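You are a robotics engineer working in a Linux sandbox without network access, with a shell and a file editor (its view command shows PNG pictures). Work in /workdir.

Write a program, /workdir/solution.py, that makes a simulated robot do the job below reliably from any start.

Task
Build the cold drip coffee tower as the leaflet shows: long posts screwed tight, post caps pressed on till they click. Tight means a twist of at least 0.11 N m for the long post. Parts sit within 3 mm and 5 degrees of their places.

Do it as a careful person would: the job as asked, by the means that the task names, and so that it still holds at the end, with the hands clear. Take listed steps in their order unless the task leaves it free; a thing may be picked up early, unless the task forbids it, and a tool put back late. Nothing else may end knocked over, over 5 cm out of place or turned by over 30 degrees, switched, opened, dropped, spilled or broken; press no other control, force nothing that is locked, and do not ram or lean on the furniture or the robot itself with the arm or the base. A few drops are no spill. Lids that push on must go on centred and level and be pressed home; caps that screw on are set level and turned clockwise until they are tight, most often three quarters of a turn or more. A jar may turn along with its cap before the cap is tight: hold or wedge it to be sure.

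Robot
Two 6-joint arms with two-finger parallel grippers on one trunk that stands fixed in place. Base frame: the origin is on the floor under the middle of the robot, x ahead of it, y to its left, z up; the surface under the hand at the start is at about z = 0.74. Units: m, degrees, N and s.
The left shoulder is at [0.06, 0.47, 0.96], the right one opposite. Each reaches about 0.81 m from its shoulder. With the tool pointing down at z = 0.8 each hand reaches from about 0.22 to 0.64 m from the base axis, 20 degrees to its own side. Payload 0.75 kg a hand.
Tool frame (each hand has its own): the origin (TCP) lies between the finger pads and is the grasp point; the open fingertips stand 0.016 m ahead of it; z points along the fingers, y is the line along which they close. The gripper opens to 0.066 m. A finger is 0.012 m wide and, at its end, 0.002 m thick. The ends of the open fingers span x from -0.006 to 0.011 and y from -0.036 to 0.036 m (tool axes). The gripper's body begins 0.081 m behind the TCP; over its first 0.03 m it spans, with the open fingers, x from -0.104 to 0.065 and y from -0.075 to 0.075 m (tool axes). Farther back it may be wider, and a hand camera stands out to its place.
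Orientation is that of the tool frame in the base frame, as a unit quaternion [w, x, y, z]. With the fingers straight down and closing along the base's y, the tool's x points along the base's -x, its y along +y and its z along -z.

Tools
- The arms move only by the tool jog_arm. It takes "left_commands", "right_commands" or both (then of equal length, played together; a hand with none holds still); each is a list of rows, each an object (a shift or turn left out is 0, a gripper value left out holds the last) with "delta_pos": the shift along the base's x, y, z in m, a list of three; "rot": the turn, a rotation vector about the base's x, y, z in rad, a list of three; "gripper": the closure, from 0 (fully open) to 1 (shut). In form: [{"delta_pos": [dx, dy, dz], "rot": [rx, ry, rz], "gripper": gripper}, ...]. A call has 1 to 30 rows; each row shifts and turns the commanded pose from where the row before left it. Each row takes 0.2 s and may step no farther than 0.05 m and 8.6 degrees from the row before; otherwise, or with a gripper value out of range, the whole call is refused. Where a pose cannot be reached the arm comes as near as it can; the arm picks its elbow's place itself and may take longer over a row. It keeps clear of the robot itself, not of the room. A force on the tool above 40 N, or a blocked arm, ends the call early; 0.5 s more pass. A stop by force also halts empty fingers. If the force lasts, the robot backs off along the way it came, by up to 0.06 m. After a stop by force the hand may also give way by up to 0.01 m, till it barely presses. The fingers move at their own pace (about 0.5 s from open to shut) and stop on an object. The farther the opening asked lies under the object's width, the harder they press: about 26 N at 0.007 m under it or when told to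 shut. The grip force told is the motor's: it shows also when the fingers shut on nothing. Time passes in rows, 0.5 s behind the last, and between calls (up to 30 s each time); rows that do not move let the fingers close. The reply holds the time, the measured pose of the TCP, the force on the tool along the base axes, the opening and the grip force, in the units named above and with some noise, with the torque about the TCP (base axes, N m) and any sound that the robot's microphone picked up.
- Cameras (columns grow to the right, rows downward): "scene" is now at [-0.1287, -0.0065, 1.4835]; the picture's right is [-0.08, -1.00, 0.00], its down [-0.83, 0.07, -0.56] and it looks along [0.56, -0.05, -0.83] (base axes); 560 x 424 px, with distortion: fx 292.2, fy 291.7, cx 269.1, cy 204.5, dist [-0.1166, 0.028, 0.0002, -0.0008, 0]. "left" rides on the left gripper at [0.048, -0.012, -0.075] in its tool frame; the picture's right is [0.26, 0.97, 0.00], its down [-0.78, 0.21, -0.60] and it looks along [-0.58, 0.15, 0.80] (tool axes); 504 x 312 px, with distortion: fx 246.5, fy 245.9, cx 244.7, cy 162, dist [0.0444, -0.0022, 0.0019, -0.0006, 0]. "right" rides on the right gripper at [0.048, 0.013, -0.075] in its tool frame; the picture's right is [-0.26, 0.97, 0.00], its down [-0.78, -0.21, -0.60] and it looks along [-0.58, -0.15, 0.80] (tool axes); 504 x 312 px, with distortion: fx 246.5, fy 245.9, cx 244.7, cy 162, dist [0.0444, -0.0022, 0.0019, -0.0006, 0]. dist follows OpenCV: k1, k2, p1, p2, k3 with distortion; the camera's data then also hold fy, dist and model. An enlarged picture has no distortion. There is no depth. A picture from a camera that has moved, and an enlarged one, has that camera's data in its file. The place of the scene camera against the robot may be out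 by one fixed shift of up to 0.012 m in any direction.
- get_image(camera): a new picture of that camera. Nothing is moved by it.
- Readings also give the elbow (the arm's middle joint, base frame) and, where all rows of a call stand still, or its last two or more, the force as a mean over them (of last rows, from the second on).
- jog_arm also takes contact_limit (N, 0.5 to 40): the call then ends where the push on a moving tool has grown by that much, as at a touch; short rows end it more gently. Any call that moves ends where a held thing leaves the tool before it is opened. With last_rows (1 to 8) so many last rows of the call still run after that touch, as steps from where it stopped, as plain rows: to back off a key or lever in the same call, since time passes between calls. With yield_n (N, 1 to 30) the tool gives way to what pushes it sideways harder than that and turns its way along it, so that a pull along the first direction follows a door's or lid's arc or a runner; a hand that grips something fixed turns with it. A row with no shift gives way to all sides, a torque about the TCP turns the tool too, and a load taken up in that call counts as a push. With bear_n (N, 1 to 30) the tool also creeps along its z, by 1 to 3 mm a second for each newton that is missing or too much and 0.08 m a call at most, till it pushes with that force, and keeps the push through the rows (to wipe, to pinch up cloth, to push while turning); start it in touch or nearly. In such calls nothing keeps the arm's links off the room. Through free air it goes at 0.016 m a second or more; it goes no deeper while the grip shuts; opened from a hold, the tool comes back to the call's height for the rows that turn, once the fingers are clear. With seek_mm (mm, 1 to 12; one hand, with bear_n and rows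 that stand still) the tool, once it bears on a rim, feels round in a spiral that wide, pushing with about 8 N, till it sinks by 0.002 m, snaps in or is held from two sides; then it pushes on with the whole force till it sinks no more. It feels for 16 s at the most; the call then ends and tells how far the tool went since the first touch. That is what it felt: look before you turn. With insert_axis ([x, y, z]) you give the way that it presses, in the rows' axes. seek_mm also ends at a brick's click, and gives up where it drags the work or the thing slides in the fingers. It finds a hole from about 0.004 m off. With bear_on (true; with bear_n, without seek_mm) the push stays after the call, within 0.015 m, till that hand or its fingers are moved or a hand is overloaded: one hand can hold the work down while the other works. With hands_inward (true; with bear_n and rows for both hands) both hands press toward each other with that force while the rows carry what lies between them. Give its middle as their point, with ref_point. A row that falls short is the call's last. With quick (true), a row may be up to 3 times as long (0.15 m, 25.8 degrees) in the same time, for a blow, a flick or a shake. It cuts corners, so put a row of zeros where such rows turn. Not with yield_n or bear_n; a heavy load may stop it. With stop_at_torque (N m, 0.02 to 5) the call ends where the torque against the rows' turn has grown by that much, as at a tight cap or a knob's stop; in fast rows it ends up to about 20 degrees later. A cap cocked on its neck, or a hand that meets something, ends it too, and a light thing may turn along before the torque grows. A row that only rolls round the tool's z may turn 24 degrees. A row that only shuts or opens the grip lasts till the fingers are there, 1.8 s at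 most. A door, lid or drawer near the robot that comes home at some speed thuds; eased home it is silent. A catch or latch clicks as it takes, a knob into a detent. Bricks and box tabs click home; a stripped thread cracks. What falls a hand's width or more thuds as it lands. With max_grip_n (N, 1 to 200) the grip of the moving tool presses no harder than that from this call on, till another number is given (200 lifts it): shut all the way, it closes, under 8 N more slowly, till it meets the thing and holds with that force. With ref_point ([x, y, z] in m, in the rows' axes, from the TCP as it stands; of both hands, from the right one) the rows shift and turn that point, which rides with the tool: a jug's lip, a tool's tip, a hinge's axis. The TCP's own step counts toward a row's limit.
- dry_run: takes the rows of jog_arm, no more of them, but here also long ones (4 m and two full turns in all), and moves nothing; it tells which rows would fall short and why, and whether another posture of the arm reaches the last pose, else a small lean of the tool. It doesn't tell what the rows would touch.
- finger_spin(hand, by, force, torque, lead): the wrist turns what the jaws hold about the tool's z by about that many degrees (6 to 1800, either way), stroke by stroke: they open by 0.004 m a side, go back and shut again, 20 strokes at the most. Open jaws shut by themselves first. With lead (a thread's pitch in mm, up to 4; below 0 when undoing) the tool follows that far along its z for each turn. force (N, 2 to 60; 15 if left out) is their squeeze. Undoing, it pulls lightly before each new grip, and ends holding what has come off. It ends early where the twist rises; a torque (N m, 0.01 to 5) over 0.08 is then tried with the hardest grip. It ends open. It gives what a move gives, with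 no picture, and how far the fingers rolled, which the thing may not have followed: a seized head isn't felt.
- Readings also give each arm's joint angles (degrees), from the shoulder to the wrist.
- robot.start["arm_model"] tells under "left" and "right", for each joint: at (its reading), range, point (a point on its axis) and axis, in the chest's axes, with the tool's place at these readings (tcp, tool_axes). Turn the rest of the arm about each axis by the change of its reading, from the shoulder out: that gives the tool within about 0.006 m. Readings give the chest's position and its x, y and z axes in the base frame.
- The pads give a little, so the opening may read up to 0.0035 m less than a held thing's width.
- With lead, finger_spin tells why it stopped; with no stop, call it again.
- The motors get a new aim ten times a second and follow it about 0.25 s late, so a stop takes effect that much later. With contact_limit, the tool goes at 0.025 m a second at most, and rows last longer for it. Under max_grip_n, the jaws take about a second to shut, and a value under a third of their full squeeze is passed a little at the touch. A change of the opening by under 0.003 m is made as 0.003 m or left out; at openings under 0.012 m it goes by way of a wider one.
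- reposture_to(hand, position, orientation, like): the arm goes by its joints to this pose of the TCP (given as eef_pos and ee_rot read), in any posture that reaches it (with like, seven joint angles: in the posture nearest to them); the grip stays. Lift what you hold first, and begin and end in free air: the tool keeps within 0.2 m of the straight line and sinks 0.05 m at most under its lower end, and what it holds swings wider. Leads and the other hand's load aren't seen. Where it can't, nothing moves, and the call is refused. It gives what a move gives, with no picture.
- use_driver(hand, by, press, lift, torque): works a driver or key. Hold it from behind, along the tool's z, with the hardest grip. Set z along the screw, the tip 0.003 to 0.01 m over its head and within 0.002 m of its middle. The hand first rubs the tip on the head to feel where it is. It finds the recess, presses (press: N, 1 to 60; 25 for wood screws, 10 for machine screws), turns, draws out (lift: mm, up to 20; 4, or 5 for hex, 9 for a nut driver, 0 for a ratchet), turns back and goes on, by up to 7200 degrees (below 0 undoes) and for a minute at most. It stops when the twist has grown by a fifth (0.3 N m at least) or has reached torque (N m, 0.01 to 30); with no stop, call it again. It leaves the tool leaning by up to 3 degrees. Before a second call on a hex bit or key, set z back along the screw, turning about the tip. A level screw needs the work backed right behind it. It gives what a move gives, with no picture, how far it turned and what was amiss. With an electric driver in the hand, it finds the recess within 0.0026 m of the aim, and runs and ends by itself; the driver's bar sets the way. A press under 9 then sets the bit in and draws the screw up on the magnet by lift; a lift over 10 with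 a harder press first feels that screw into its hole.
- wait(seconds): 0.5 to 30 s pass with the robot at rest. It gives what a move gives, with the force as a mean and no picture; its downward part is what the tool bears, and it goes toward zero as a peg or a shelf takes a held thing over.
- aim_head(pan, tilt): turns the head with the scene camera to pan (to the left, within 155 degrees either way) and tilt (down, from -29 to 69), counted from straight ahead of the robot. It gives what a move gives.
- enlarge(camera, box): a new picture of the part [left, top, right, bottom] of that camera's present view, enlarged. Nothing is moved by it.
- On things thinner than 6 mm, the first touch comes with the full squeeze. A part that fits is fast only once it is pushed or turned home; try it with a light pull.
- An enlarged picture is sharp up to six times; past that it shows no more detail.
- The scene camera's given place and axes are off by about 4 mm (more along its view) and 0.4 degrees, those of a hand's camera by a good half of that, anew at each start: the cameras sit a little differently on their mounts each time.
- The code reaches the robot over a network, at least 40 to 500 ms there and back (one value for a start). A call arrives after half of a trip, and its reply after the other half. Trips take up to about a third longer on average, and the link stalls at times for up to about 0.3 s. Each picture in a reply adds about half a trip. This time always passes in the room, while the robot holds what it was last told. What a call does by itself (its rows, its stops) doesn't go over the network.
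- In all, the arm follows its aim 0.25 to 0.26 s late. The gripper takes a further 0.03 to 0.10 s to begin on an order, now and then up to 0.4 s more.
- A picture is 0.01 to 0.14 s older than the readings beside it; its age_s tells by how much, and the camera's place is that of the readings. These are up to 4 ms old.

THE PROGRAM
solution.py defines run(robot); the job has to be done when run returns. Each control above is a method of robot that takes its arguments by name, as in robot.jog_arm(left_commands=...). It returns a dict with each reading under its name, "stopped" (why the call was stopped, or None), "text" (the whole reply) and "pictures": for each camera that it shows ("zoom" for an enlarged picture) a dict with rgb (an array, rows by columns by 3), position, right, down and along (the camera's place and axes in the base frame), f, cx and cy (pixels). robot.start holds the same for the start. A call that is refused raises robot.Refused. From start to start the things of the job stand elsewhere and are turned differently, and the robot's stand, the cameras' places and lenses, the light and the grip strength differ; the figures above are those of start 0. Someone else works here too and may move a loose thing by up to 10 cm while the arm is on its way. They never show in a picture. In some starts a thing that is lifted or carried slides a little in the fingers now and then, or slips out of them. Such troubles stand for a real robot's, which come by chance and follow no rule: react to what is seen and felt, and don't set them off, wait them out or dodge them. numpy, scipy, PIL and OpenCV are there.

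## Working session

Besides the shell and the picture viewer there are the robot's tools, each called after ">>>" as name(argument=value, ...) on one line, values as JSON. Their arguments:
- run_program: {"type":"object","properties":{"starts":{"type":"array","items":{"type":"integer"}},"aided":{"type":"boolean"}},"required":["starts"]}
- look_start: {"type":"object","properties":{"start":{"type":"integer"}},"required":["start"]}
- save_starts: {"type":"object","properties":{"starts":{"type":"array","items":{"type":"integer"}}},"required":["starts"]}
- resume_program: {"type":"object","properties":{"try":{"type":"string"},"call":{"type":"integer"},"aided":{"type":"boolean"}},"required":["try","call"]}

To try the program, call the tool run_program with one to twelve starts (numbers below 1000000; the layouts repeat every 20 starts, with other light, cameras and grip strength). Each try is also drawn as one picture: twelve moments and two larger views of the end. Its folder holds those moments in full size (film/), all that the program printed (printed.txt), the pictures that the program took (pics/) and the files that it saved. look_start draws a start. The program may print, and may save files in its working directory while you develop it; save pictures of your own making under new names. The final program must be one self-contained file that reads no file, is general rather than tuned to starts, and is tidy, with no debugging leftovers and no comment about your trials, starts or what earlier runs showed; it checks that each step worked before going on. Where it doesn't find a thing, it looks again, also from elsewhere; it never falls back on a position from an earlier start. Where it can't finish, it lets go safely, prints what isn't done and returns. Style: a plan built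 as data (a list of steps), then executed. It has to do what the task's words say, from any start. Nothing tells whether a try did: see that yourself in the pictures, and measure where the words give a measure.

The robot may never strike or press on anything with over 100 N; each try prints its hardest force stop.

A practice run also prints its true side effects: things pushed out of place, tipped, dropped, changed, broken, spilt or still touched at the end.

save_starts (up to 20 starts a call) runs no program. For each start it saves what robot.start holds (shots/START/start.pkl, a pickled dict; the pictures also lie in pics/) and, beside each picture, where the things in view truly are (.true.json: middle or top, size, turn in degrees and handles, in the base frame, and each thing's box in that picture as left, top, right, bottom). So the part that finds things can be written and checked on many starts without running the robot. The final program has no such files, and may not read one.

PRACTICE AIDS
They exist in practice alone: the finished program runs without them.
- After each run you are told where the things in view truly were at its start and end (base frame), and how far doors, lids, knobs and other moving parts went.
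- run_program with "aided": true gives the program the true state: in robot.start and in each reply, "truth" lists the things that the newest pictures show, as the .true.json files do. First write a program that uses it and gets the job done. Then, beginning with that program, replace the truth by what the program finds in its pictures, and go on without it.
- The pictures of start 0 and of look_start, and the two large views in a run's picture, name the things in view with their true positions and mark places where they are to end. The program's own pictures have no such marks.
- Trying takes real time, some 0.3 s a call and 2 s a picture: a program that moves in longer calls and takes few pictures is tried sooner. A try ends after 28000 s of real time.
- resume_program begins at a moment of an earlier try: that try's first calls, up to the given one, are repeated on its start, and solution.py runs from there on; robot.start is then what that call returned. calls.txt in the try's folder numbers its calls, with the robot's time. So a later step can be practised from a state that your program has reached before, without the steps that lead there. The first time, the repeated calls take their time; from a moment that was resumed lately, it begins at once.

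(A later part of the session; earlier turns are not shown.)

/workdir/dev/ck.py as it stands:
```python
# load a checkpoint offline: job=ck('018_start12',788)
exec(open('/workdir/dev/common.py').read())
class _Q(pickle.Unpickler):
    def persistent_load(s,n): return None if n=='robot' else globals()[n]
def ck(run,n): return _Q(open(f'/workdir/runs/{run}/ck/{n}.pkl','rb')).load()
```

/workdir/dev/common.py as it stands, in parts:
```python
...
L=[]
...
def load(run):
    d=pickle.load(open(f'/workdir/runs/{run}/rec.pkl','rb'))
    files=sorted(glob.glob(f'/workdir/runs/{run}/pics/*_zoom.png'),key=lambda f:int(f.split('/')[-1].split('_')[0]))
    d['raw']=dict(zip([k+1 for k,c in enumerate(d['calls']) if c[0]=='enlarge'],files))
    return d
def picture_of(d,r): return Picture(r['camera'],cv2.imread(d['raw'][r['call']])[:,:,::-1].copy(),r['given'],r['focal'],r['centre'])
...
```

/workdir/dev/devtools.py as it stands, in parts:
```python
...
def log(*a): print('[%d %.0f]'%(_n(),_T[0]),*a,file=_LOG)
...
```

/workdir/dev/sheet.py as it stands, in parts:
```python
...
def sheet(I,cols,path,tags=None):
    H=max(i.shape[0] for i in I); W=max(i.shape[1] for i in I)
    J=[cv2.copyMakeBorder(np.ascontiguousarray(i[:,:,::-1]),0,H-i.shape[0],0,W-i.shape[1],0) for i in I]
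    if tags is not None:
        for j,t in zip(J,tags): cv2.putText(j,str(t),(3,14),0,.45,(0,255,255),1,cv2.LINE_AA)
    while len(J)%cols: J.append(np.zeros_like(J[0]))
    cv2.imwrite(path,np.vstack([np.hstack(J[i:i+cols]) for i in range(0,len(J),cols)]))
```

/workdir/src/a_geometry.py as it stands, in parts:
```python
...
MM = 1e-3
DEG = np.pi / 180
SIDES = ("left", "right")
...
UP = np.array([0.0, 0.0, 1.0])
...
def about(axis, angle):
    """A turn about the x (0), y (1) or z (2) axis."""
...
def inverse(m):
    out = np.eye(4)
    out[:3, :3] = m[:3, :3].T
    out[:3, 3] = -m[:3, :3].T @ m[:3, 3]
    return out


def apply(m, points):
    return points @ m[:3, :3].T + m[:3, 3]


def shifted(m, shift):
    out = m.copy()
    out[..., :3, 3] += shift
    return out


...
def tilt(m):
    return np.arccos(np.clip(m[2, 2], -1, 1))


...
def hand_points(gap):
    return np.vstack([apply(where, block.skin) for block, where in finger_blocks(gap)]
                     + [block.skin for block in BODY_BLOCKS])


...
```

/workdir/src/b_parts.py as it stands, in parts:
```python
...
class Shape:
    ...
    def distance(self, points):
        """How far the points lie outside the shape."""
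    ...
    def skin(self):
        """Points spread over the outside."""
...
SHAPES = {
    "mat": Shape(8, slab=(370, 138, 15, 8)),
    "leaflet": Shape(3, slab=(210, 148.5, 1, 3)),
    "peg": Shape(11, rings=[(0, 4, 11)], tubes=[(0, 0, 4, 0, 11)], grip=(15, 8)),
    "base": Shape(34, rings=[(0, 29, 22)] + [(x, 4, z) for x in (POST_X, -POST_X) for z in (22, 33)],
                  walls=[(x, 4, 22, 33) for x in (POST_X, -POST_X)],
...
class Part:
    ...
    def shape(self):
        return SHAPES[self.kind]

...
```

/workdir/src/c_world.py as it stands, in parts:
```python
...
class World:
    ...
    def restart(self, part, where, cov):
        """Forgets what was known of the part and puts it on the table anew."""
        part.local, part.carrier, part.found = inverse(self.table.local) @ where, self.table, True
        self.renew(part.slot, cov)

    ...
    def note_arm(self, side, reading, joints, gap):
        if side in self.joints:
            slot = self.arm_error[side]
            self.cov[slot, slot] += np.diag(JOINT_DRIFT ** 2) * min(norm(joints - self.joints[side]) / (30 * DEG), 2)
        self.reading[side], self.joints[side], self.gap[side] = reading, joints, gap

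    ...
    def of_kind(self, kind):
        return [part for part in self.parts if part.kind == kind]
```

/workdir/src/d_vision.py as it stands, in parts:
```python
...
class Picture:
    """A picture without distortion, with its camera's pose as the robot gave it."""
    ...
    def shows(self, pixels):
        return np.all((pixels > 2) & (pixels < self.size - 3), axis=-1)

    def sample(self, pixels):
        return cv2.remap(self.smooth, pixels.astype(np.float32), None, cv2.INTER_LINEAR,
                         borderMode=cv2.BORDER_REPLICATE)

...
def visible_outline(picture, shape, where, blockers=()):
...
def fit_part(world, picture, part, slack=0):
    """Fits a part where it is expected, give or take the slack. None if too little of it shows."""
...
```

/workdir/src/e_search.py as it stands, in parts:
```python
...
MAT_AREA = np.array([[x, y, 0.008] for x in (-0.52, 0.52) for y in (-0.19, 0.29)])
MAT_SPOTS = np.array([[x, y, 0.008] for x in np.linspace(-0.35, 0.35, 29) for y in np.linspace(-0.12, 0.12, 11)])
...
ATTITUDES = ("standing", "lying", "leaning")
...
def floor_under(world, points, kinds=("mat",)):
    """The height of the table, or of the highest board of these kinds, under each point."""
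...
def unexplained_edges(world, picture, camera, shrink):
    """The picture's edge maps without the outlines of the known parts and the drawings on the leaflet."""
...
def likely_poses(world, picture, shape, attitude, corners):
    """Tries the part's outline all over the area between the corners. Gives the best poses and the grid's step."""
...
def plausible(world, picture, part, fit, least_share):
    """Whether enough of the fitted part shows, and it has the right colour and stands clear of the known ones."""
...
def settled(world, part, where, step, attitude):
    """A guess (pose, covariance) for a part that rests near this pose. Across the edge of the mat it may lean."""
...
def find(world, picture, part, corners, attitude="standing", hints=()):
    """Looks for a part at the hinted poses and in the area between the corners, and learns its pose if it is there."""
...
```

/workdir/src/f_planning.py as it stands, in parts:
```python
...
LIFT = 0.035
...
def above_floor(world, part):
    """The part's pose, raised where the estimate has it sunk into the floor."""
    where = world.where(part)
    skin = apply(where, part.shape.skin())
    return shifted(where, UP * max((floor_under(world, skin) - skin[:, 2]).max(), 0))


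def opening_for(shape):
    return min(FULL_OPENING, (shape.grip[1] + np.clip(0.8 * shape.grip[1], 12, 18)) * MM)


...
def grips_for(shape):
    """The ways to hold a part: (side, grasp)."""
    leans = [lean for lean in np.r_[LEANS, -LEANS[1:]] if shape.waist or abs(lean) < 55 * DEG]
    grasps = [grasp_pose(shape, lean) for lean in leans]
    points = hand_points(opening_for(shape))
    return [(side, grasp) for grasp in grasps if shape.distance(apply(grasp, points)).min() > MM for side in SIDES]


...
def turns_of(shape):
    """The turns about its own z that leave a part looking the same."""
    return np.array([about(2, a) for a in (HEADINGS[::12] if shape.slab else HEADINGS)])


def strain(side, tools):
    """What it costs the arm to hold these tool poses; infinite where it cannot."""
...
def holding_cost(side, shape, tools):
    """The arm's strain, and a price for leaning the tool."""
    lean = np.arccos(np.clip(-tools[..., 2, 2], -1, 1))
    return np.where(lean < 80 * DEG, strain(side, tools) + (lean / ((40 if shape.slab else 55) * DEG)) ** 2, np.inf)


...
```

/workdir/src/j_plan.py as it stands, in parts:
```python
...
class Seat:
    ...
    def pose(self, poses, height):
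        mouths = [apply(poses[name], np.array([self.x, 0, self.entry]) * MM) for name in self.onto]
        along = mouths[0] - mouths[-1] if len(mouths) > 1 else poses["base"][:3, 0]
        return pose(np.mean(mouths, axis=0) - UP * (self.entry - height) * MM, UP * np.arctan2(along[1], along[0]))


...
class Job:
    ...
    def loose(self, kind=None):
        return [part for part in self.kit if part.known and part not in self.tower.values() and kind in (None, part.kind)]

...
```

>>> run_program(starts=[15,16,17,18,19,32])

```text
start 15: the program ran to its end; ended at 1213 s after 834 calls; force stops 0; side effects: none; picture: runs/020_start15/film.png
truly, at the start (base frame, m): drip tower base middle [0.422, -0.043, 0.765], turned -89.0 degrees; small carafe middle [0.268, 0.085, 0.781], turned 141.0 degrees; short post middle [0.475, -0.212, 0.794], turned -89.0 degrees; tower shelf middle [0.365, 0.335, 0.753], turned 89.0 degrees; short post middle [0.476, -0.272, 0.794], turned -89.0 degrees; tower shelf middle [0.449, -0.418, 0.753], turned -179.0 degrees; filter cup middle [0.565, 0.283, 0.765], turned -87.0 degrees; stem filter middle [0.41, 0.128, 0.779], turned 82.0 degrees; water cup middle [0.281, -0.22, 0.784], turned -77.0 degrees; wooden lid middle [0.394, -0.287, 0.762], turned -107.0 degrees; long post middle [0.469, 0.128, 0.806], turned -89.0 degrees; post cap middle [0.428, -0.203, 0.757], turned 37.0 degrees; long post middle [0.468, 0.188, 0.806], turned -89.0 degrees; post cap middle [0.321, -0.366, 0.757], turned 1.0 degrees; grey drying mat middle [0.377, -0.044, 0.749], turned -89.0 degrees; coffee tower leaflet middle [0.643, -0.015, 0.873], turned -90.0 degrees
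truly, at the end (base frame, m): drip tower base middle [0.419, -0.037, 0.765], turned -85.0 degrees; small carafe middle [0.419, -0.036, 0.798], turned 101.0 degrees; short post middle [0.426, -0.106, 0.918], turned -69.0 degrees; tower shelf middle [0.42, -0.036, 0.948], turned -84.0 degrees; short post middle [0.413, 0.033, 0.918], turned -96.0 degrees; tower shelf middle [0.42, -0.036, 0.866], turned -85.0 degrees; filter cup middle [0.42, -0.037, 0.88], turned -55.0 degrees; stem filter middle [0.42, -0.036, 0.887], turned 88.0 degrees; water cup middle [0.421, -0.036, 0.97], turned -132.0 degrees; wooden lid middle [0.421, -0.037, 1.013], turned -46.0 degrees; long post middle [0.426, -0.106, 0.829], turned 8.0 degrees; post cap middle [0.413, 0.033, 0.964], turned -3.0 degrees; long post middle [0.413, 0.033, 0.829], turned -98.0 degrees; post cap middle [0.426, -0.106, 0.964], turned 13.0 degrees
The tower is built.

start 16: the program ran to its end; ended at 1450 s after 573 calls; force stops 0; side effects: none; picture: runs/020_start16/film.png
truly, at the start (base frame, m): drip tower base middle [0.42, -0.044, 0.765], turned -91.0 degrees; small carafe middle [0.366, 0.139, 0.781], turned 128.0 degrees; short post middle [0.468, -0.215, 0.794], turned -91.0 degrees; tower shelf middle [0.403, 0.328, 0.754], turned 27.0 degrees; short post middle [0.467, -0.275, 0.794], turned -91.0 degrees; tower shelf middle [0.516, -0.358, 0.753], turned -3.0 degrees; filter cup middle [0.262, 0.313, 0.776], turned 172.0 degrees; stem filter middle [0.319, 0.054, 0.779], turned 162.0 degrees; water cup middle [0.26, -0.115, 0.784], turned -129.0 degrees; wooden lid middle [0.262, -0.256, 0.762], turned 28.0 degrees; long post middle [0.472, 0.125, 0.806], turned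 -91.0 degrees; post cap middle [0.536, -0.087, 0.751], turned -172.0 degrees; long post middle [0.473, 0.185, 0.806], turned -91.0 degrees; post cap middle [0.501, -0.272, 0.757], turned 92.0 degrees; grey drying mat middle [0.375, -0.044, 0.749], turned -91.0 degrees; coffee tower leaflet middle [0.644, -0.058, 0.873], turned -90.0 degrees
truly, at the end (base frame, m): drip tower base middle [0.41, -0.041, 0.765], turned -91.0 degrees; small carafe middle [0.411, -0.041, 0.798], turned 127.0 degrees; short post middle [0.468, -0.215, 0.794], turned -91.0 degrees; tower shelf middle [0.403, 0.328, 0.754], turned 27.0 degrees; short post middle [0.467, -0.275, 0.794], turned -91.0 degrees; tower shelf middle [0.41, -0.042, 0.866], turned 89.0 degrees; filter cup middle [0.262, 0.313, 0.776], turned 172.0 degrees; stem filter middle [0.319, 0.054, 0.779], turned 162.0 degrees; water cup middle [0.288, -0.145, 0.784], turned -114.0 degrees; wooden lid middle [0.262, -0.256, 0.762], turned 28.0 degrees; long post middle [0.409, -0.111, 0.829], turned -2.0 degrees; post cap middle [0.536, -0.087, 0.751], turned -172.0 degrees; long post middle [0.411, 0.029, 0.829], turned -92.0 degrees; post cap middle [0.501, -0.272, 0.757], turned 92.0 degrees
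put on: filter cup: the filter cup is not where it was
put on: filter cup: the filter cup is not where it was
put on: filter cup: the filter cup is not where it was
put on: filter cup: the filter cup is not where it was
put on: filter cup: the filter cup is not where it was
put on: filter cup: the filter cup is not where it was
Not done: put on: filter cup; put on: stem filter; put on: first short post; put on: second short post; put on: upper shelf; put on: first cap; press home: first cap; put on: second cap; press home: second cap; put on: water cup; put on: lid; inspect: tower

start 17: the program ran to its end; ended at 1149 s after 901 calls; force stops 0; side effects: none; picture: runs/020_start17/film.png
truly, at the start (base frame, m): drip tower base middle [0.468, -0.064, 0.765], turned -90.0 degrees; small carafe middle [0.325, -0.135, 0.781], turned -47.0 degrees; short post middle [0.517, -0.234, 0.794], turned -90.0 degrees; tower shelf middle [0.492, 0.274, 0.754], turned -1.0 degrees; short post middle [0.517, -0.294, 0.794], turned -90.0 degrees; tower shelf middle [0.537, -0.41, 0.754], turned 85.0 degrees; filter cup middle [0.443, 0.188, 0.776], turned -57.0 degrees; stem filter middle [0.321, 0.197, 0.779], turned 16.0 degrees; water cup middle [0.414, -0.233, 0.784], turned 23.0 degrees; wooden lid middle [0.356, -0.325, 0.762], turned -6.0 degrees; long post middle [0.519, 0.106, 0.806], turned -90.0 degrees; post cap middle [0.433, 0.1, 0.757], turned -22.0 degrees; long post middle [0.519, 0.166, 0.806], turned -90.0 degrees; post cap middle [0.431, -0.401, 0.757], turned 169.0 degrees; grey drying mat middle [0.423, -0.064, 0.749], turned -90.0 degrees; coffee tower leaflet middle [0.69, -0.011, 0.873], turned -94.0 degrees
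truly, at the end (base frame, m): drip tower base middle [0.438, -0.036, 0.765], turned -80.0 degrees; small carafe middle [0.437, -0.037, 0.798], turned 164.0 degrees; short post middle [0.426, 0.032, 0.918], turned -35.0 degrees; tower shelf middle [0.439, -0.036, 0.948], turned 100.0 degrees; short post middle [0.45, -0.105, 0.918], turned -64.0 degrees; tower shelf middle [0.438, -0.037, 0.866], turned 100.0 degrees; filter cup middle [0.439, -0.036, 0.88], turned -51.0 degrees; stem filter middle [0.439, -0.037, 0.887], turned 131.0 degrees; water cup middle [0.439, -0.035, 0.97], turned 4.0 degrees; wooden lid middle [0.439, -0.034, 1.013], turned -41.0 degrees; long post middle [0.45, -0.105, 0.829], turned -35.0 degrees; post cap middle [0.45, -0.105, 0.964], turned 18.0 degrees; long post middle [0.426, 0.033, 0.829], turned -110.0 degrees; post cap middle [0.426, 0.032, 0.964], turned 77.0 degrees
put on: carafe: the carafe is not where it was
The tower is built.

start 18: the program ran to its end; ended at 996 s after 825 calls; force stops 0; side effects: none; picture: runs/020_start18/film.png
truly, at the start (base frame, m): drip tower base middle [0.37, -0.09, 0.765], turned -90.0 degrees; small carafe middle [0.248, 0.034, 0.781], turned -86.0 degrees; short post middle [0.42, -0.26, 0.794], turned -90.0 degrees; tower shelf middle [0.301, 0.29, 0.753], turned -38.0 degrees; short post middle [0.42, -0.32, 0.794], turned -90.0 degrees; tower shelf middle [0.422, -0.453, 0.754], turned 173.0 degrees; filter cup middle [0.342, 0.154, 0.776], turned 59.0 degrees; stem filter middle [0.442, 0.255, 0.779], turned 92.0 degrees; water cup middle [0.219, -0.197, 0.784], turned -95.0 degrees; wooden lid middle [0.298, -0.337, 0.762], turned -177.0 degrees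; long post middle [0.42, 0.08, 0.806], turned -90.0 degrees; post cap middle [0.46, -0.171, 0.757], turned -82.0 degrees; long post middle [0.42, 0.14, 0.806], turned -90.0 degrees; post cap middle [0.368, -0.288, 0.757], turned -57.0 degrees; grey drying mat middle [0.325, -0.09, 0.749], turned -90.0 degrees; coffee tower leaflet middle [0.597, -0.02, 0.873], turned -91.0 degrees
truly, at the end (base frame, m): drip tower base middle [0.363, -0.095, 0.765], turned -87.0 degrees; small carafe middle [0.363, -0.094, 0.798], turned 22.0 degrees; short post middle [0.367, -0.165, 0.918], turned -102.0 degrees; tower shelf middle [0.363, -0.096, 0.948], turned 93.0 degrees; short post middle [0.36, -0.025, 0.918], turned -73.0 degrees; tower shelf middle [0.363, -0.094, 0.866], turned -87.0 degrees; filter cup middle [0.362, -0.094, 0.88], turned 73.0 degrees; stem filter middle [0.361, -0.094, 0.887], turned 171.0 degrees; water cup middle [0.362, -0.096, 0.97], turned -107.0 degrees; wooden lid middle [0.362, -0.096, 1.013], turned -175.0 degrees; long post middle [0.367, -0.165, 0.829], turned -148.0 degrees; post cap middle [0.367, -0.165, 0.964], turned -23.0 degrees; long post middle [0.36, -0.025, 0.829], turned -103.0 degrees; post cap middle [0.36, -0.025, 0.964], turned -70.0 degrees
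The tower is built.

start 19: the program ran to its end; ended at 1198 s after 892 calls; force stops 0; side effects: none; picture: runs/020_start19/film.png
truly, at the start (base frame, m): drip tower base middle [0.375, 0.036, 0.765], turned -179.0 degrees; small carafe middle [0.309, 0.18, 0.781], turned -47.0 degrees; short post middle [0.501, -0.17, 0.794], turned -91.0 degrees; tower shelf middle [0.463, 0.359, 0.754], turned 21.0 degrees; short post middle [0.5, -0.23, 0.794], turned -91.0 degrees; tower shelf middle [0.376, -0.259, 0.754], turned 163.0 degrees; filter cup middle [0.411, 0.242, 0.776], turned -91.0 degrees; stem filter middle [0.323, 0.295, 0.779], turned -91.0 degrees; water cup middle [0.403, -0.167, 0.784], turned 99.0 degrees; wooden lid middle [0.532, -0.331, 0.762], turned 94.0 degrees; long post middle [0.509, 0.17, 0.806], turned -91.0 degrees; post cap middle [0.472, 0.2, 0.757], turned 139.0 degrees; long post middle [0.51, 0.23, 0.806], turned -91.0 degrees; post cap middle [0.312, -0.096, 0.757], turned 66.0 degrees; grey drying mat middle [0.41, 0.002, 0.749], turned -91.0 degrees
truly, at the end (base frame, m): drip tower base middle [0.37, 0.05, 0.765], turned -178.0 degrees; small carafe middle [0.371, 0.049, 0.798], turned -42.0 degrees; short post middle [0.3, 0.048, 0.918], turned -60.0 degrees; tower shelf middle [0.37, 0.051, 0.866], turned 2.0 degrees; tower shelf middle [0.37, 0.051, 0.948], turned 2.0 degrees; filter cup middle [0.371, 0.051, 0.88], turned -58.0 degrees; stem filter middle [0.37, 0.052, 0.887], turned -104.0 degrees; water cup middle [0.37, 0.051, 0.97], turned 75.0 degrees; wooden lid middle [0.369, 0.051, 1.013], turned 95.0 degrees; long post middle [0.3, 0.048, 0.829], turned -134.0 degrees;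 post cap middle [0.44, 0.052, 0.964], turned 127.0 degrees; long post middle [0.44, 0.052, 0.829], turned -91.0 degrees; post cap middle [0.3, 0.048, 0.964], turned 39.0 degrees
The tower is built.

start 32: the program ran to its end; ended at 992 s after 810 calls; force stops 0; side effects: none; picture: runs/020_start32/film.png
truly, at the start (base frame, m): drip tower base middle [0.459, -0.106, 0.765], turned -91.0 degrees; small carafe middle [0.372, 0.055, 0.781], turned 149.0 degrees; short post middle [0.507, -0.277, 0.794], turned -91.0 degrees; tower shelf middle [0.512, 0.248, 0.754], turned 167.0 degrees; short post middle [0.506, -0.337, 0.794], turned -91.0 degrees; tower shelf middle [0.511, -0.441, 0.754], turned -17.0 degrees; filter cup middle [0.327, 0.227, 0.776], turned -66.0 degrees; stem filter middle [0.299, 0.15, 0.779], turned -91.0 degrees; water cup middle [0.413, -0.264, 0.784], turned 120.0 degrees; wooden lid middle [0.3, -0.219, 0.762], turned -110.0 degrees; long post middle [0.511, 0.063, 0.806], turned -91.0 degrees; post cap middle [0.465, 0.162, 0.757], turned -122.0 degrees; long post middle [0.512, 0.123, 0.806], turned -91.0 degrees; post cap middle [0.576, -0.263, 0.751], turned -72.0 degrees; grey drying mat middle [0.414, -0.106, 0.749], turned -91.0 degrees
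truly, at the end (base frame, m): drip tower base middle [0.455, -0.104, 0.765], turned -90.0 degrees; small carafe middle [0.456, -0.104, 0.798], turned 134.0 degrees; short post middle [0.455, -0.174, 0.918], turned -75.0 degrees; tower shelf middle [0.455, -0.104, 0.948], turned 90.0 degrees; short post middle [0.455, -0.034, 0.918], turned -91.0 degrees; tower shelf middle [0.454, -0.104, 0.866], turned 90.0 degrees; filter cup middle [0.453, -0.104, 0.88], turned 10.0 degrees; stem filter middle [0.452, -0.104, 0.887], turned 134.0 degrees; water cup middle [0.413, -0.264, 0.784], turned 120.0 degrees; wooden lid middle [0.3, -0.219, 0.762], turned -110.0 degrees; long post middle [0.455, -0.174, 0.829], turned -151.0 degrees; post cap middle [0.455, -0.034, 0.964], turned 178.0 degrees; long post middle [0.454, -0.034, 0.829], turned -117.0 degrees; post cap middle [0.576, -0.263, 0.751], turned -72.0 degrees
put on: second cap: there is no way to carry the cap
put on: second cap: there is no way to carry the cap
put on: second cap: there is no way to carry the cap
put on: second cap: there is no way to carry the cap
put on: second cap: there is no way to carry the cap
put on: second cap: there is no way to carry the cap
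Not done: put on: second cap; press home: second cap; put on: water cup; put on: lid; inspect: tower
```

```bash
cd /workdir; grep -E "SURVEY|LEG|SETBACK|DOUBT" runs/020_start16/log.txt | cut -c1-400 | sed -n '1,2p;9,20p'; echo; grep -E "SURVEY|SETBACK|DOUBT" runs/020_start32/log.txt | sed -E 's/base.*(cap \[ 5[^|]*).*/\1/' | cut -c1-160 | sed -n '1,3p;11,16p'; ls runs/020_start32/ck runs/020_start16/ck | tr '\n' ' '
```

```text
[13 8] SURVEY lost ['filter cup', 'cap'] tower 1 base [430 -46 766] | long po [484 184 807] | long po [483 124 807] | carafe [377 138 781] | shelf [ 525 -360  753] t4 | stem fi [330  53 779] | short p [ 476 -277  794] | short p [ 477 -217  794] | shelf [415 327 754] t6 | cap [ 510 -275  758] | water c [ 270 -116  783] | lid [ 271 -257  763]
[74 303] LEG long post left  cost 0.1 grasp lean 10 from [473. 189. 747.] [-33.  33.  90.  -3.  47.  14.] to [421.  29. 773.] [-51.  44.  65.   1.  62.  -6.]
[359 720] LEG shelf right  cost 0.1 grasp lean 10 from [ 517. -354.  749.] [15. 37. 93. -3. 45. 20.] to [411. -37. 861.] [ 49.  40.  64.   7.  68. -43.]
[407 798] SURVEY lost ['filter cup', 'cap'] tower 5 base [410 -38 764] | stem fi [319  57 778] | short p [ 469 -271  794] | short p [ 469 -211  794] | shelf [400 331 751] t7 | cap [ 502 -269  758] | water c [ 261 -113  785] | lid [ 263 -254  764]
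[411 847] LEG filter cup right  cost 6.7 grasp lean 60 from [184. -10. 775.] [  59.   59.   57.   28.   91. -125.] to [411. -37. 852.] [33. 45. 73. 64. 74. 67.]
[415 863] SETBACK put on: filter cup the filter cup is not where it was
[428 878] DOUBT filter cup 0.12884921 148
[428 878] SURVEY lost ['filter cup', 'cap'] tower 5 base [410 -38 764] | stem fi [319  57 778] | short p [ 469 -271  794] | short p [ 469 -211  794] | shelf [400 331 751] t7 | cap [ 502 -269  758] | water c [ 261 -113  784] | lid [ 263 -254  764]
[432 928] LEG filter cup left  cost 13.4 grasp lean 60 from [183. -44. 772.] [-57.  53.  75. -55.  63. 162.] to [411. -37. 852.] [-43.  38.  85. -82.  40. -72.]
[437 950] SETBACK put on: filter cup the filter cup is not where it was
[450 966] DOUBT filter cup 0.18038793 148
[450 966] SURVEY lost ['filter cup', 'cap'] tower 5 base [410 -38 764] | stem fi [319  57 778] | short p [ 469 -272  794] | short p [ 469 -212  794] | shelf [400 331 751] t7 | cap [ 502 -269  758] | water c [ 260 -113  785] | lid [ 263 -254  764]
[454 1015] LEG filter cup right  cost 8.1 grasp lean 75 from [181.  -5. 779.] [  60.   53.   67.   28.   78. -130.] to [410. -37. 852.] [ 72.  49.  76. -79.  79. -57.]
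[458 1042] SETBACK put on: filter cup the filter cup is not where it was

[13 8] SURVEY lost [] tower 1 cap [ 569 -269  751] t134 
[169 257] SURVEY lost [] tower 2 cap [ 578 -267  752] t135 
[206 301] SURVEY lost [] tower 2 cap [ 578 -266  753] t135 
[644 821] SURVEY lost [] tower 9 cap [ 579 -269  752] t131 
[690 873] SURVEY lost [] tower 10 cap [ 579 -269  752] t131 
[754 950] SURVEY lost [] tower 11 cap [ 579 -270  752] t131 
[754 950] SETBACK put on: second cap there is no way to carry the cap
[766 959] SURVEY lost [] tower 11 cap [ 580 -270  752] t130 
[766 959] SETBACK put on: second cap there is no way to carry the cap
runs/020_start16/ck: 113.pkl 182.pkl 191.pkl 2.pkl 231.pkl 302.pkl 350.pkl 398.pkl 418.pkl 440.pkl 461.pkl 482.pkl 510.pkl 74.pkl  runs/020_start32/ck: 160.pkl 169.pkl 2.pkl 244.pkl 313.pkl 359.pkl 408.pkl 455.pkl 505.pkl 52.pkl 550.pkl 598.pkl 681.pkl 728.pkl 745.pkl 758.pkl 770.pkl 780.pkl 790.pkl 800.pkl 93.pkl 
```

```bash
cd /workdir; python3 - <<E
import cv2,numpy as np,glob
fs=[sorted(glob.glob('/workdir/runs/020_start%d/ov/*_raw.png'%s))[0] for s in (15,16)]
ims=[cv2.imread(f) for f in fs]; ims=[cv2.resize(a,(1300,int(a.shape[0]*1300/a.shape[1])),interpolation=cv2.INTER_AREA) for a in ims]
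cv2.imwrite('/workdir/pics/a.png',np.vstack(ims)); print(fs)
E
```

```text
['/workdir/runs/020_start15/ov/013_raw.png', '/workdir/runs/020_start16/ov/013_raw.png']
```

View /workdir/pics/a.png

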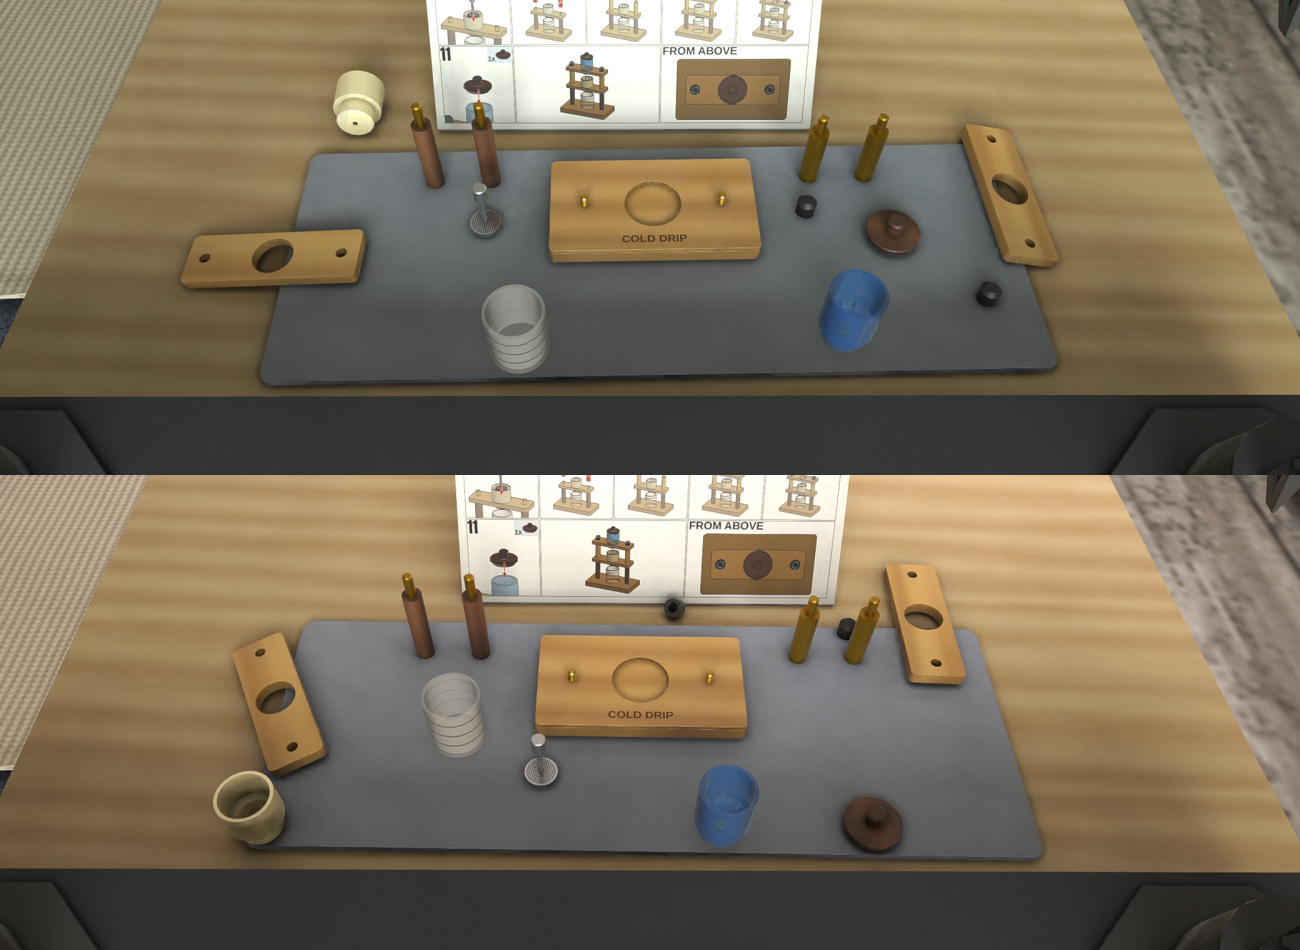

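```bash
cd /workdir; cat >> dev/ck.py <<'E'
def overview_at(run,job,n):
    d=load(run); r=[r for r in d['rec'] if r['call']==n and r['camera']=='scene'][0]; w=job.world
    for h in SIDES: w.note_arm(h,r['reading'][h],r['joints'][h],r['gap'][h])
    return Picture('scene',cv2.imread('/workdir/runs/%s/ov/%03d_raw.png'%(run,n))[:,:,::-1].astype(np.float32),r['given'],r['focal'],r['centre'])
def crop(w,pic,shape,W,s=4,size=300):
    where=inverse(w.camera(pic)[0])@W; c=pic.pixels(apply(where,shape.middle))
    M=np.array([[s,0,size/2-c[0]*s],[0,s,size/2-c[1]*s]]); im=cv2.warpAffine(np.clip(pic.rgb,0,255).astype(np.uint8),M,(size,size),flags=cv2.INTER_CUBIC)
    for x,y in visible_outline(pic,shape,where).pixels*s+M[:,2]: cv2.circle(im,(int(x),int(y)),1,(0,255,0),-1)
    return im
def tint_of(world,picture,shape,where):
    mat, camera = world.of_kind("mat")[0], world.camera(picture)[0]; colours=[]
    for points in (apply(where, shape.middle + 0.6 * (shape.skin() - shape.middle)), apply(inverse(camera) @ world.where(mat), MAT_SPOTS)):
        pixels = picture.pixels(points); pixels = pixels[picture.shows(pixels) & (points[:, 2] > 0.02)]
        if len(pixels)<12: return None
        colours.append(np.median(picture.sample(pixels[None])[0], axis=0) + 5)
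    r,g,b=np.log(colours[0]/colours[1]); return np.array([(r+g+b)/3,r-g,b-g])
E
cat > dev/t25.py <<'E'
exec(open('/workdir/dev/ck.py').read())
job=ck('020_start16',74); w=job.world; pic=overview_at('020_start16',job,13)
area=apply(w.where(job.boards[0]),MAT_AREA); I=[];T=[]
for part,att in zip([p for p in job.kit if not p.found],('standing','lying')):
    poses,step=likely_poses(w,pic,part.shape,att,area)
    print(part.kind,[np.round(apply(p,part.shape.middle)/MM).astype(int).tolist()+[round(tilt(p)/DEG)] for p in poses])
    L.clear(); print(find(w,pic,part,area,att),[(round(float(f[1].support),2),f[1].count) for f in L])
    W=pose([.265,.317,.748]) if att=='standing' else pose([.539,-.083,.751])@about(1,135*DEG)@pose(-part.shape.middle)
    g=settled(w,part,W,step,att); print('settled tilt',tilt(g[0])/DEG)
    w.restart(part,*g); fit=fit_part(w,pic,part); print(fit.support,fit.count,fit.surprise,fit.good,plausible(w,pic,part,fit,.5),tint_of(w,pic,part.shape,fit.where),part.shape.tint)
    I.append(crop(w,pic,part.shape,w.camera(pic)[0]@fit.where,2 if att=='standing' else 6));T.append(part.kind); part.found=False
sheet(I,4,'/workdir/pics/a.png',T)
E
python3 dev/t25.py; grep -E "^\[(408|409|410|411) " runs/020_start16/log.txt | grep look | cut -c1-200
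```

```text
filter cup [[662, -544, 766, 0], [582, -287, 766, 0], [569, -447, 766, 0], [237, 365, 766, 0], [628, -308, 766, 0], [654, 230, 766, 0], [574, -422, 766, 0], [654, 192, 766, 0], [658, 243, 766, 0], [527, 382, 766, 0]]
False [(0.1, 176), (0.25, 151), (0.11, 173), (0.14, 182), (0.16, 144), (0.14, 174), (0.19, 166), (0.2, 129), (0.14, 174), (0.1, 178)]
settled tilt 0.0
0.9645952 179 1.165849415713677 True False [-0.42  0.12 -0.28] (0.5, 0.07, -0.16)
[409 828] look right 362 shelf:0.98/62/0.6 carafe:0.81/25/0.6 !*filter:0.37/165/2.9 !*filter:0.43/170/2.1 !*filter:0.40/169/1.9 !*filter:0.38/170/1.6 !*filter:0.38/175/2.1 !*filter:0.55/50/1.4 !*filte
[411 847] look right 362 waterc:0.98/98/0.5 base:0.94/50/2.1 *filter:0.73/184/3.8
```

View /workdir/pics/a.png

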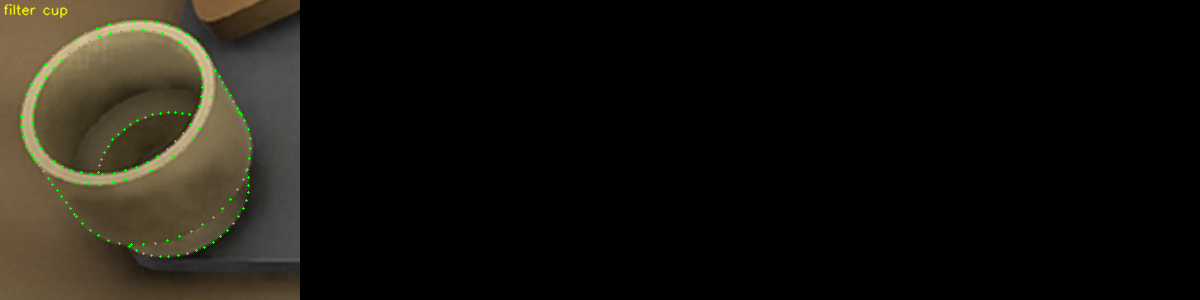

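```bash
cd /workdir; grep -E "SURVEY|DOUBT" runs/020_start16/log.txt | sed -E 's/(SURVEY lost [^]]*\]).*(cap \[ ?5[3-9][^|]*).*/\1 \2/' | cut -c1-110 | head -9; cat > dev/t25.py <<'E'
exec(open('/workdir/dev/ck.py').read())
job=ck('020_start16',74); w=job.world; pic=overview_at('020_start16',job,13)
area=apply(w.where(job.boards[0]),MAT_AREA); I=[];T=[]
part=min(job.loose('cap'),key=lambda p:abs(w.where(p)[1,3])); W=w.where(part); print(apply(W,part.shape.middle),W[:3,2]); part.found=False
for att in ATTITUDES[1:]:
    poses,step=likely_poses(w,pic,part.shape,att,area)
    print(part.kind,[np.round(apply(p,part.shape.middle)/MM).astype(int).tolist()+[round(tilt(p)/DEG)] for p in poses])
    L.clear(); print(find(w,pic,part,area,att),[(round(float(f[1].support),2),f[1].count) for f in L]); part.found=False
w.restart(part,*settled(w,part,W,step,'lying')); fit=fit_part(w,pic,part); print(fit.support,fit.count,fit.surprise,fit.good,plausible(w,pic,part,fit,.5),tint_of(w,pic,part.shape,fit.where),part.shape.tint)
I.append(crop(w,pic,part.shape,w.camera(pic)[0]@fit.where,6));T.append(part.kind); part.found=False
m=unexplained_edges(w,pic,w.camera(pic)[0],3).max(0); c=(pic.pixels(apply(fit.where,part.shape.middle))/3).astype(int)
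I.append(cv2.cvtColor(cv2.resize(np.clip(m[c[1]-25:c[1]+25,c[0]-25:c[0]+25]*1000,0,255).astype(np.uint8),(300,300),interpolation=0),cv2.COLOR_GRAY2RGB));T.append('edges')
d=load('020_start16'); r=[r for r in d['rec'] if r['call']==411][0]; p=picture_of(d,r); im=p.rgb
for k,where,*_ in r['fits'][-1:]:
    for x,y in visible_outline(p,SHAPES['filter cup'],where).pixels: cv2.circle(im,(int(x),int(y)),1,(0,255,0),-1)
I.append(cv2.resize(im,(300,300)));T.append('411')
sheet(I,3,'/workdir/pics/a.png',T)
E
python3 dev/t25.py
cat > dev/t21.py <<'E'
exec(open('/workdir/dev/ck.py').read())
job=ck(sys.argv[1],int(sys.argv[2])); w=job.world
cap=max(job.loose('cap'),key=lambda p:tilt(w.where(p))); st=above_floor(w,cap); print(apply(st,cap.shape.middle)/MM,st[:3,2],tilt(st)/DEG)
pts=hand_points(opening_for(cap.shape))
for side,g in grips_for(cap.shape):
    if g[2,2]<.5: continue
    for tool in st@turns_of(cap.shape)@g:
        if tool[2,2]>-.7 or strain(side,tool)==np.inf: continue
        out={}
        for nm,t in (('at',tool),('back',tool@pose(-UP*.05)),('up',shifted(tool,UP*LIFT))):
          P=apply(t,pts)
          for part in w.parts:
            if part is cap or part.kind=='mat': continue
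            dd=part.shape.distance(apply(inverse(w.where(part)),P))
            if dd.min()<0.005: out.setdefault(part.kind,(nm,round(float(dd.min()/MM),1),np.round(pts[dd.argmin()]/MM).astype(int).tolist()))
        P=apply(tool,pts)
        if g[2,2]>.8: print(side,round(np.arccos(-g[2,2])/DEG),'toollean',round(np.arccos(-tool[2,2])/DEG),'hold',np.round(holding_cost(side,cap.shape,tool),1),np.round(strain(side,tool@pose(-UP*.05)),1),'floor',round((P[:,2]-floor_under(w,P)).min()/MM,1),out)
E
python3 dev/t21.py 020_start32 745 | cut -c1-190
```

```text
[13 8] SURVEY lost ['filter cup', 'cap'] tower 1 base [430 -46 766] | long po [484 184 807] | long po [483 124
[191 460] DOUBT cap 0.029493466 83
[191 460] SURVEY lost ['filter cup', 'cap'] tower 2 base [416 -37 765] | long po [472 129 806] | carafe [365 1
[311 646] SURVEY lost ['filter cup', 'cap'] tower 3 base [410 -38 765] | carafe [364 142 781] | shelf [ 517 -3
[359 720] SURVEY lost ['filter cup', 'cap'] tower 4 base [410 -38 765] | shelf [ 517 -354  755] t5 | stem fi [
[407 798] SURVEY lost ['filter cup', 'cap'] tower 5 base [410 -38 764] | stem fi [319  57 778] | short p [ 469
[428 878] DOUBT filter cup 0.12884921 148
[428 878] SURVEY lost ['filter cup', 'cap'] tower 5 base [410 -38 764] | stem fi [319  57 778] | short p [ 469
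[450 966] DOUBT filter cup 0.18038793 148
[ 0.18 -0.06  0.75] [ 0.01 -0.99 -0.14]
cap [[283, 350, 748, 90], [280, 352, 749, 135], [257, 299, 758, 90], [283, 352, 748, 90], [285, 358, 748, 90], [280, 352, 748, 90], [277, 347, 749, 135], [283, 350, 749, 135], [280, 344, 748, 90], [274, 302, 759, 135]]
False [(0.62, 80), (0.64, 69), (0.57, 84), (0.57, 82), (0.65, 80), (0.64, 84), (0.58, 84), (0.59, 84), (0.54, 79), (0.55, 84)]
cap [[283, 350, 750, 75], [280, 350, 750, 75], [229, -421, 750, 110], [283, 355, 750, 75], [280, 352, 750, 125], [280, 350, 752, 40], [274, 302, 762, 60], [274, 350, 750, 110], [280, 350, 750, 18], [229, -432, 750, 110]]
False [(0.54, 82), (0.56, 81), (0.36, 87), (0.61, 84), (0.7, 70), (0.62, 85), (0.56, 99), (0.53, 76), (0.56, 82), (0.28, 88)]
0.015260267 83 0.4664481376111601 False False [-0.7   0.02  0.07] (-0.85, 0.02, 0.06)
[ 579.54 -269.55  755.62] [ 0.52 -0.55 -0.66] 131.09115585203494
right 160 toollean 37 hold 1.0 0.8 floor -2.3 {'leaflet': ('at', -1.3, [-106, 26, -104]), 'shelf': ('back', -0.9, [66, -9, -100])}
right 160 toollean 33 hold 0.7 0.3 floor 0.2 {'leaflet': ('at', 0.2, [-6, 21, 16]), 'shelf': ('at', 1.2, [30, -32, -225])}
right 160 toollean 30 hold 0.7 0.3 floor 3.6 {'leaflet': ('at', -0.6, [-6, 21, 16]), 'shelf': ('at', -2.4, [30, -16, -225])}
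right 160 toollean 29 hold 0.8 0.5 floor 7.5 {'leaflet': ('at', -0.6, [-6, 21, 16]), 'shelf': ('at', -5.9, [30, -16, -225]), 'short post': ('back', 4.0, [30, -32, -190])}
right 160 toollean 30 hold 1.2 0.8 floor 4.0 {'leaflet': ('at', 0.4, [-6, 21, 16]), 'shelf': ('at', -4.5, [30, 0, -225]), 'short post': ('at', 1.4, [30, -16, -225]), 'long post': ('back', 2.
right 160 toollean 33 hold 1.9 1.5 floor 0.6 {'leaflet': ('at', 2.2, [-6, 21, 16]), 'shelf': ('at', -5.5, [30, 16, -225]), 'short post': ('at', 0.4, [30, 0, -225]), 'long post': ('back', -0.
right 160 toollean 37 hold 3.2 2.7 floor -2.0 {'leaflet': ('at', 3.6, [6, 21, 16]), 'shelf': ('at', -2.7, [30, 16, -225]), 'short post': ('at', 2.5, [30, 16, -225]), 'water cup': ('at', 4.0,
right 160 toollean 29 hold 0.7 0.4 floor 7.5 {'leaflet': ('at', -0.6, [6, -21, 16]), 'long post': ('at', -5.2, [-106, 26, -119]), 'shelf': ('at', -5.9, [-30, 16, -225]), 'filter cup': ('back
right 160 toollean 30 hold 0.6 0.3 floor 4.0 {'leaflet': ('at', 0.4, [6, -21, 16]), 'long post': ('at', -3.5, [-87, 26, -134]), 'shelf': ('at', -4.5, [-30, 0, -225]), 'short post': ('at', 1.
right 160 toollean 33 hold 0.8 0.4 floor 0.6 {'leaflet': ('at', 2.2, [6, -21, 16]), 'long post': ('at', -0.4, [-66, 26, -150]), 'shelf': ('at', -5.5, [-30, -16, -225]), 'short post': ('at', 
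right 160 toollean 37 hold 1.0 0.5 floor -2.0 {'leaflet': ('at', 3.6, [-6, -21, 16]), 'long post': ('at', 0.5, [-66, 26, -150]), 'shelf': ('at', -2.7, [-30, -16, -225]), 'short post': ('at',
right 160 toollean 41 hold 1.5 0.8 floor -3.7 {'shelf': ('at', -4.4, [-30, -32, -225]), 'short post': ('at', 4.9, [-30, -16, -225]), 'water cup': ('at', 3.2, [24, 75, -120]), 'long post': ('
right 160 toollean 37 hold 1.9 1.8 floor -2.3 {'leaflet': ('at', 2.8, [6, -21, 16]), 'long post': ('at', -6.8, [-106, -26, -104]), 'shelf': ('at', -5.5, [-86, 9, -150]), 'filter cup': ('back
right 160 toollean 33 hold 1.2 0.9 floor 0.2 {'leaflet': ('at', 0.2, [6, -21, 16]), 'long post': ('at', -5.7, [-106, -9, -119]), 'shelf': ('at', 1.2, [-30, 32, -225]), 'filter cup': ('back',
right 160 toollean 30 hold 0.9 0.6 floor 3.6 {'leaflet': ('at', -0.6, [6, -21, 16]), 'long post': ('at', -8.5, [-106, 9, -119]), 'shelf': ('at', -2.4, [-30, 16, -225]), 'filter cup': ('back'
```

View /workdir/pics/a.png

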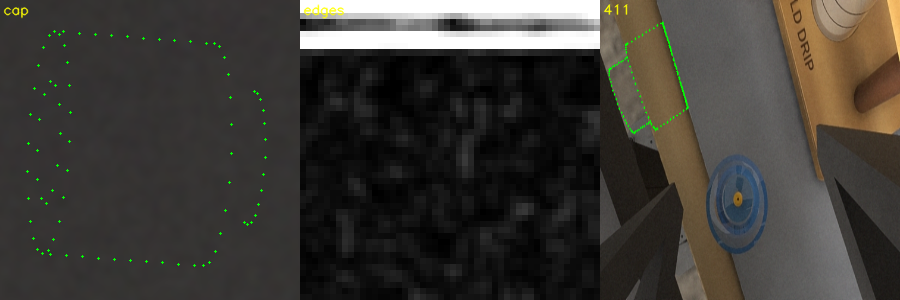

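```bash
cd /workdir; cat > dev/t26.py <<'E'
exec(open('/workdir/dev/ck.py').read())
I=[]
for run in ('020_start15','020_start16','020_start18','018_start14'):
    n=sorted(int(f.split('/')[-1][:-4]) for f in glob.glob(f'/workdir/runs/{run}/ck/*.pkl'))[3]
    job=ck(run,n); w=job.world; pic=overview_at(run,job,13); cam=w.camera(pic)[0]
    out=[]
    for y in (-.3,-.1,.1,.25):
        xs=np.arange(.17,.26,.0005); P=np.c_[xs,0*xs+y,0*xs+.74]; px=pic.pixels(apply(inverse(cam),P)); c=pic.sample(px[None])[0]
        k=np.argmax(np.diff(np.log(c[:,0]+5))[:] * pic.shows(px)[1:]); out.append(round(float(xs[k]),3))
    print(run,cam[:3,3],out)
    if run=='020_start18': cv2.imwrite('/workdir/pics/a.png',cv2.resize(pic.rgb[:,:,::-1],None,fx=.55,fy=.55,interpolation=cv2.INTER_AREA))
E
python3 dev/t26.py
```

```text
020_start15 [-0.13 -0.01  1.48] [0.225, 0.248, 0.244, 0.226]
020_start16 [-0.13  0.    1.48] [0.225, 0.241, 0.242, 0.243]
020_start18 [-0.13 -0.    1.48] [0.212, 0.215, 0.218, 0.22]
018_start14 [-0.12 -0.    1.49] [0.224, 0.249, 0.228, 0.23][ WARN:0@0.664] global loadsave.cpp:1063 imwrite_ Unsupported depth image for selected encoder is fallbacked to CV_8U.
```

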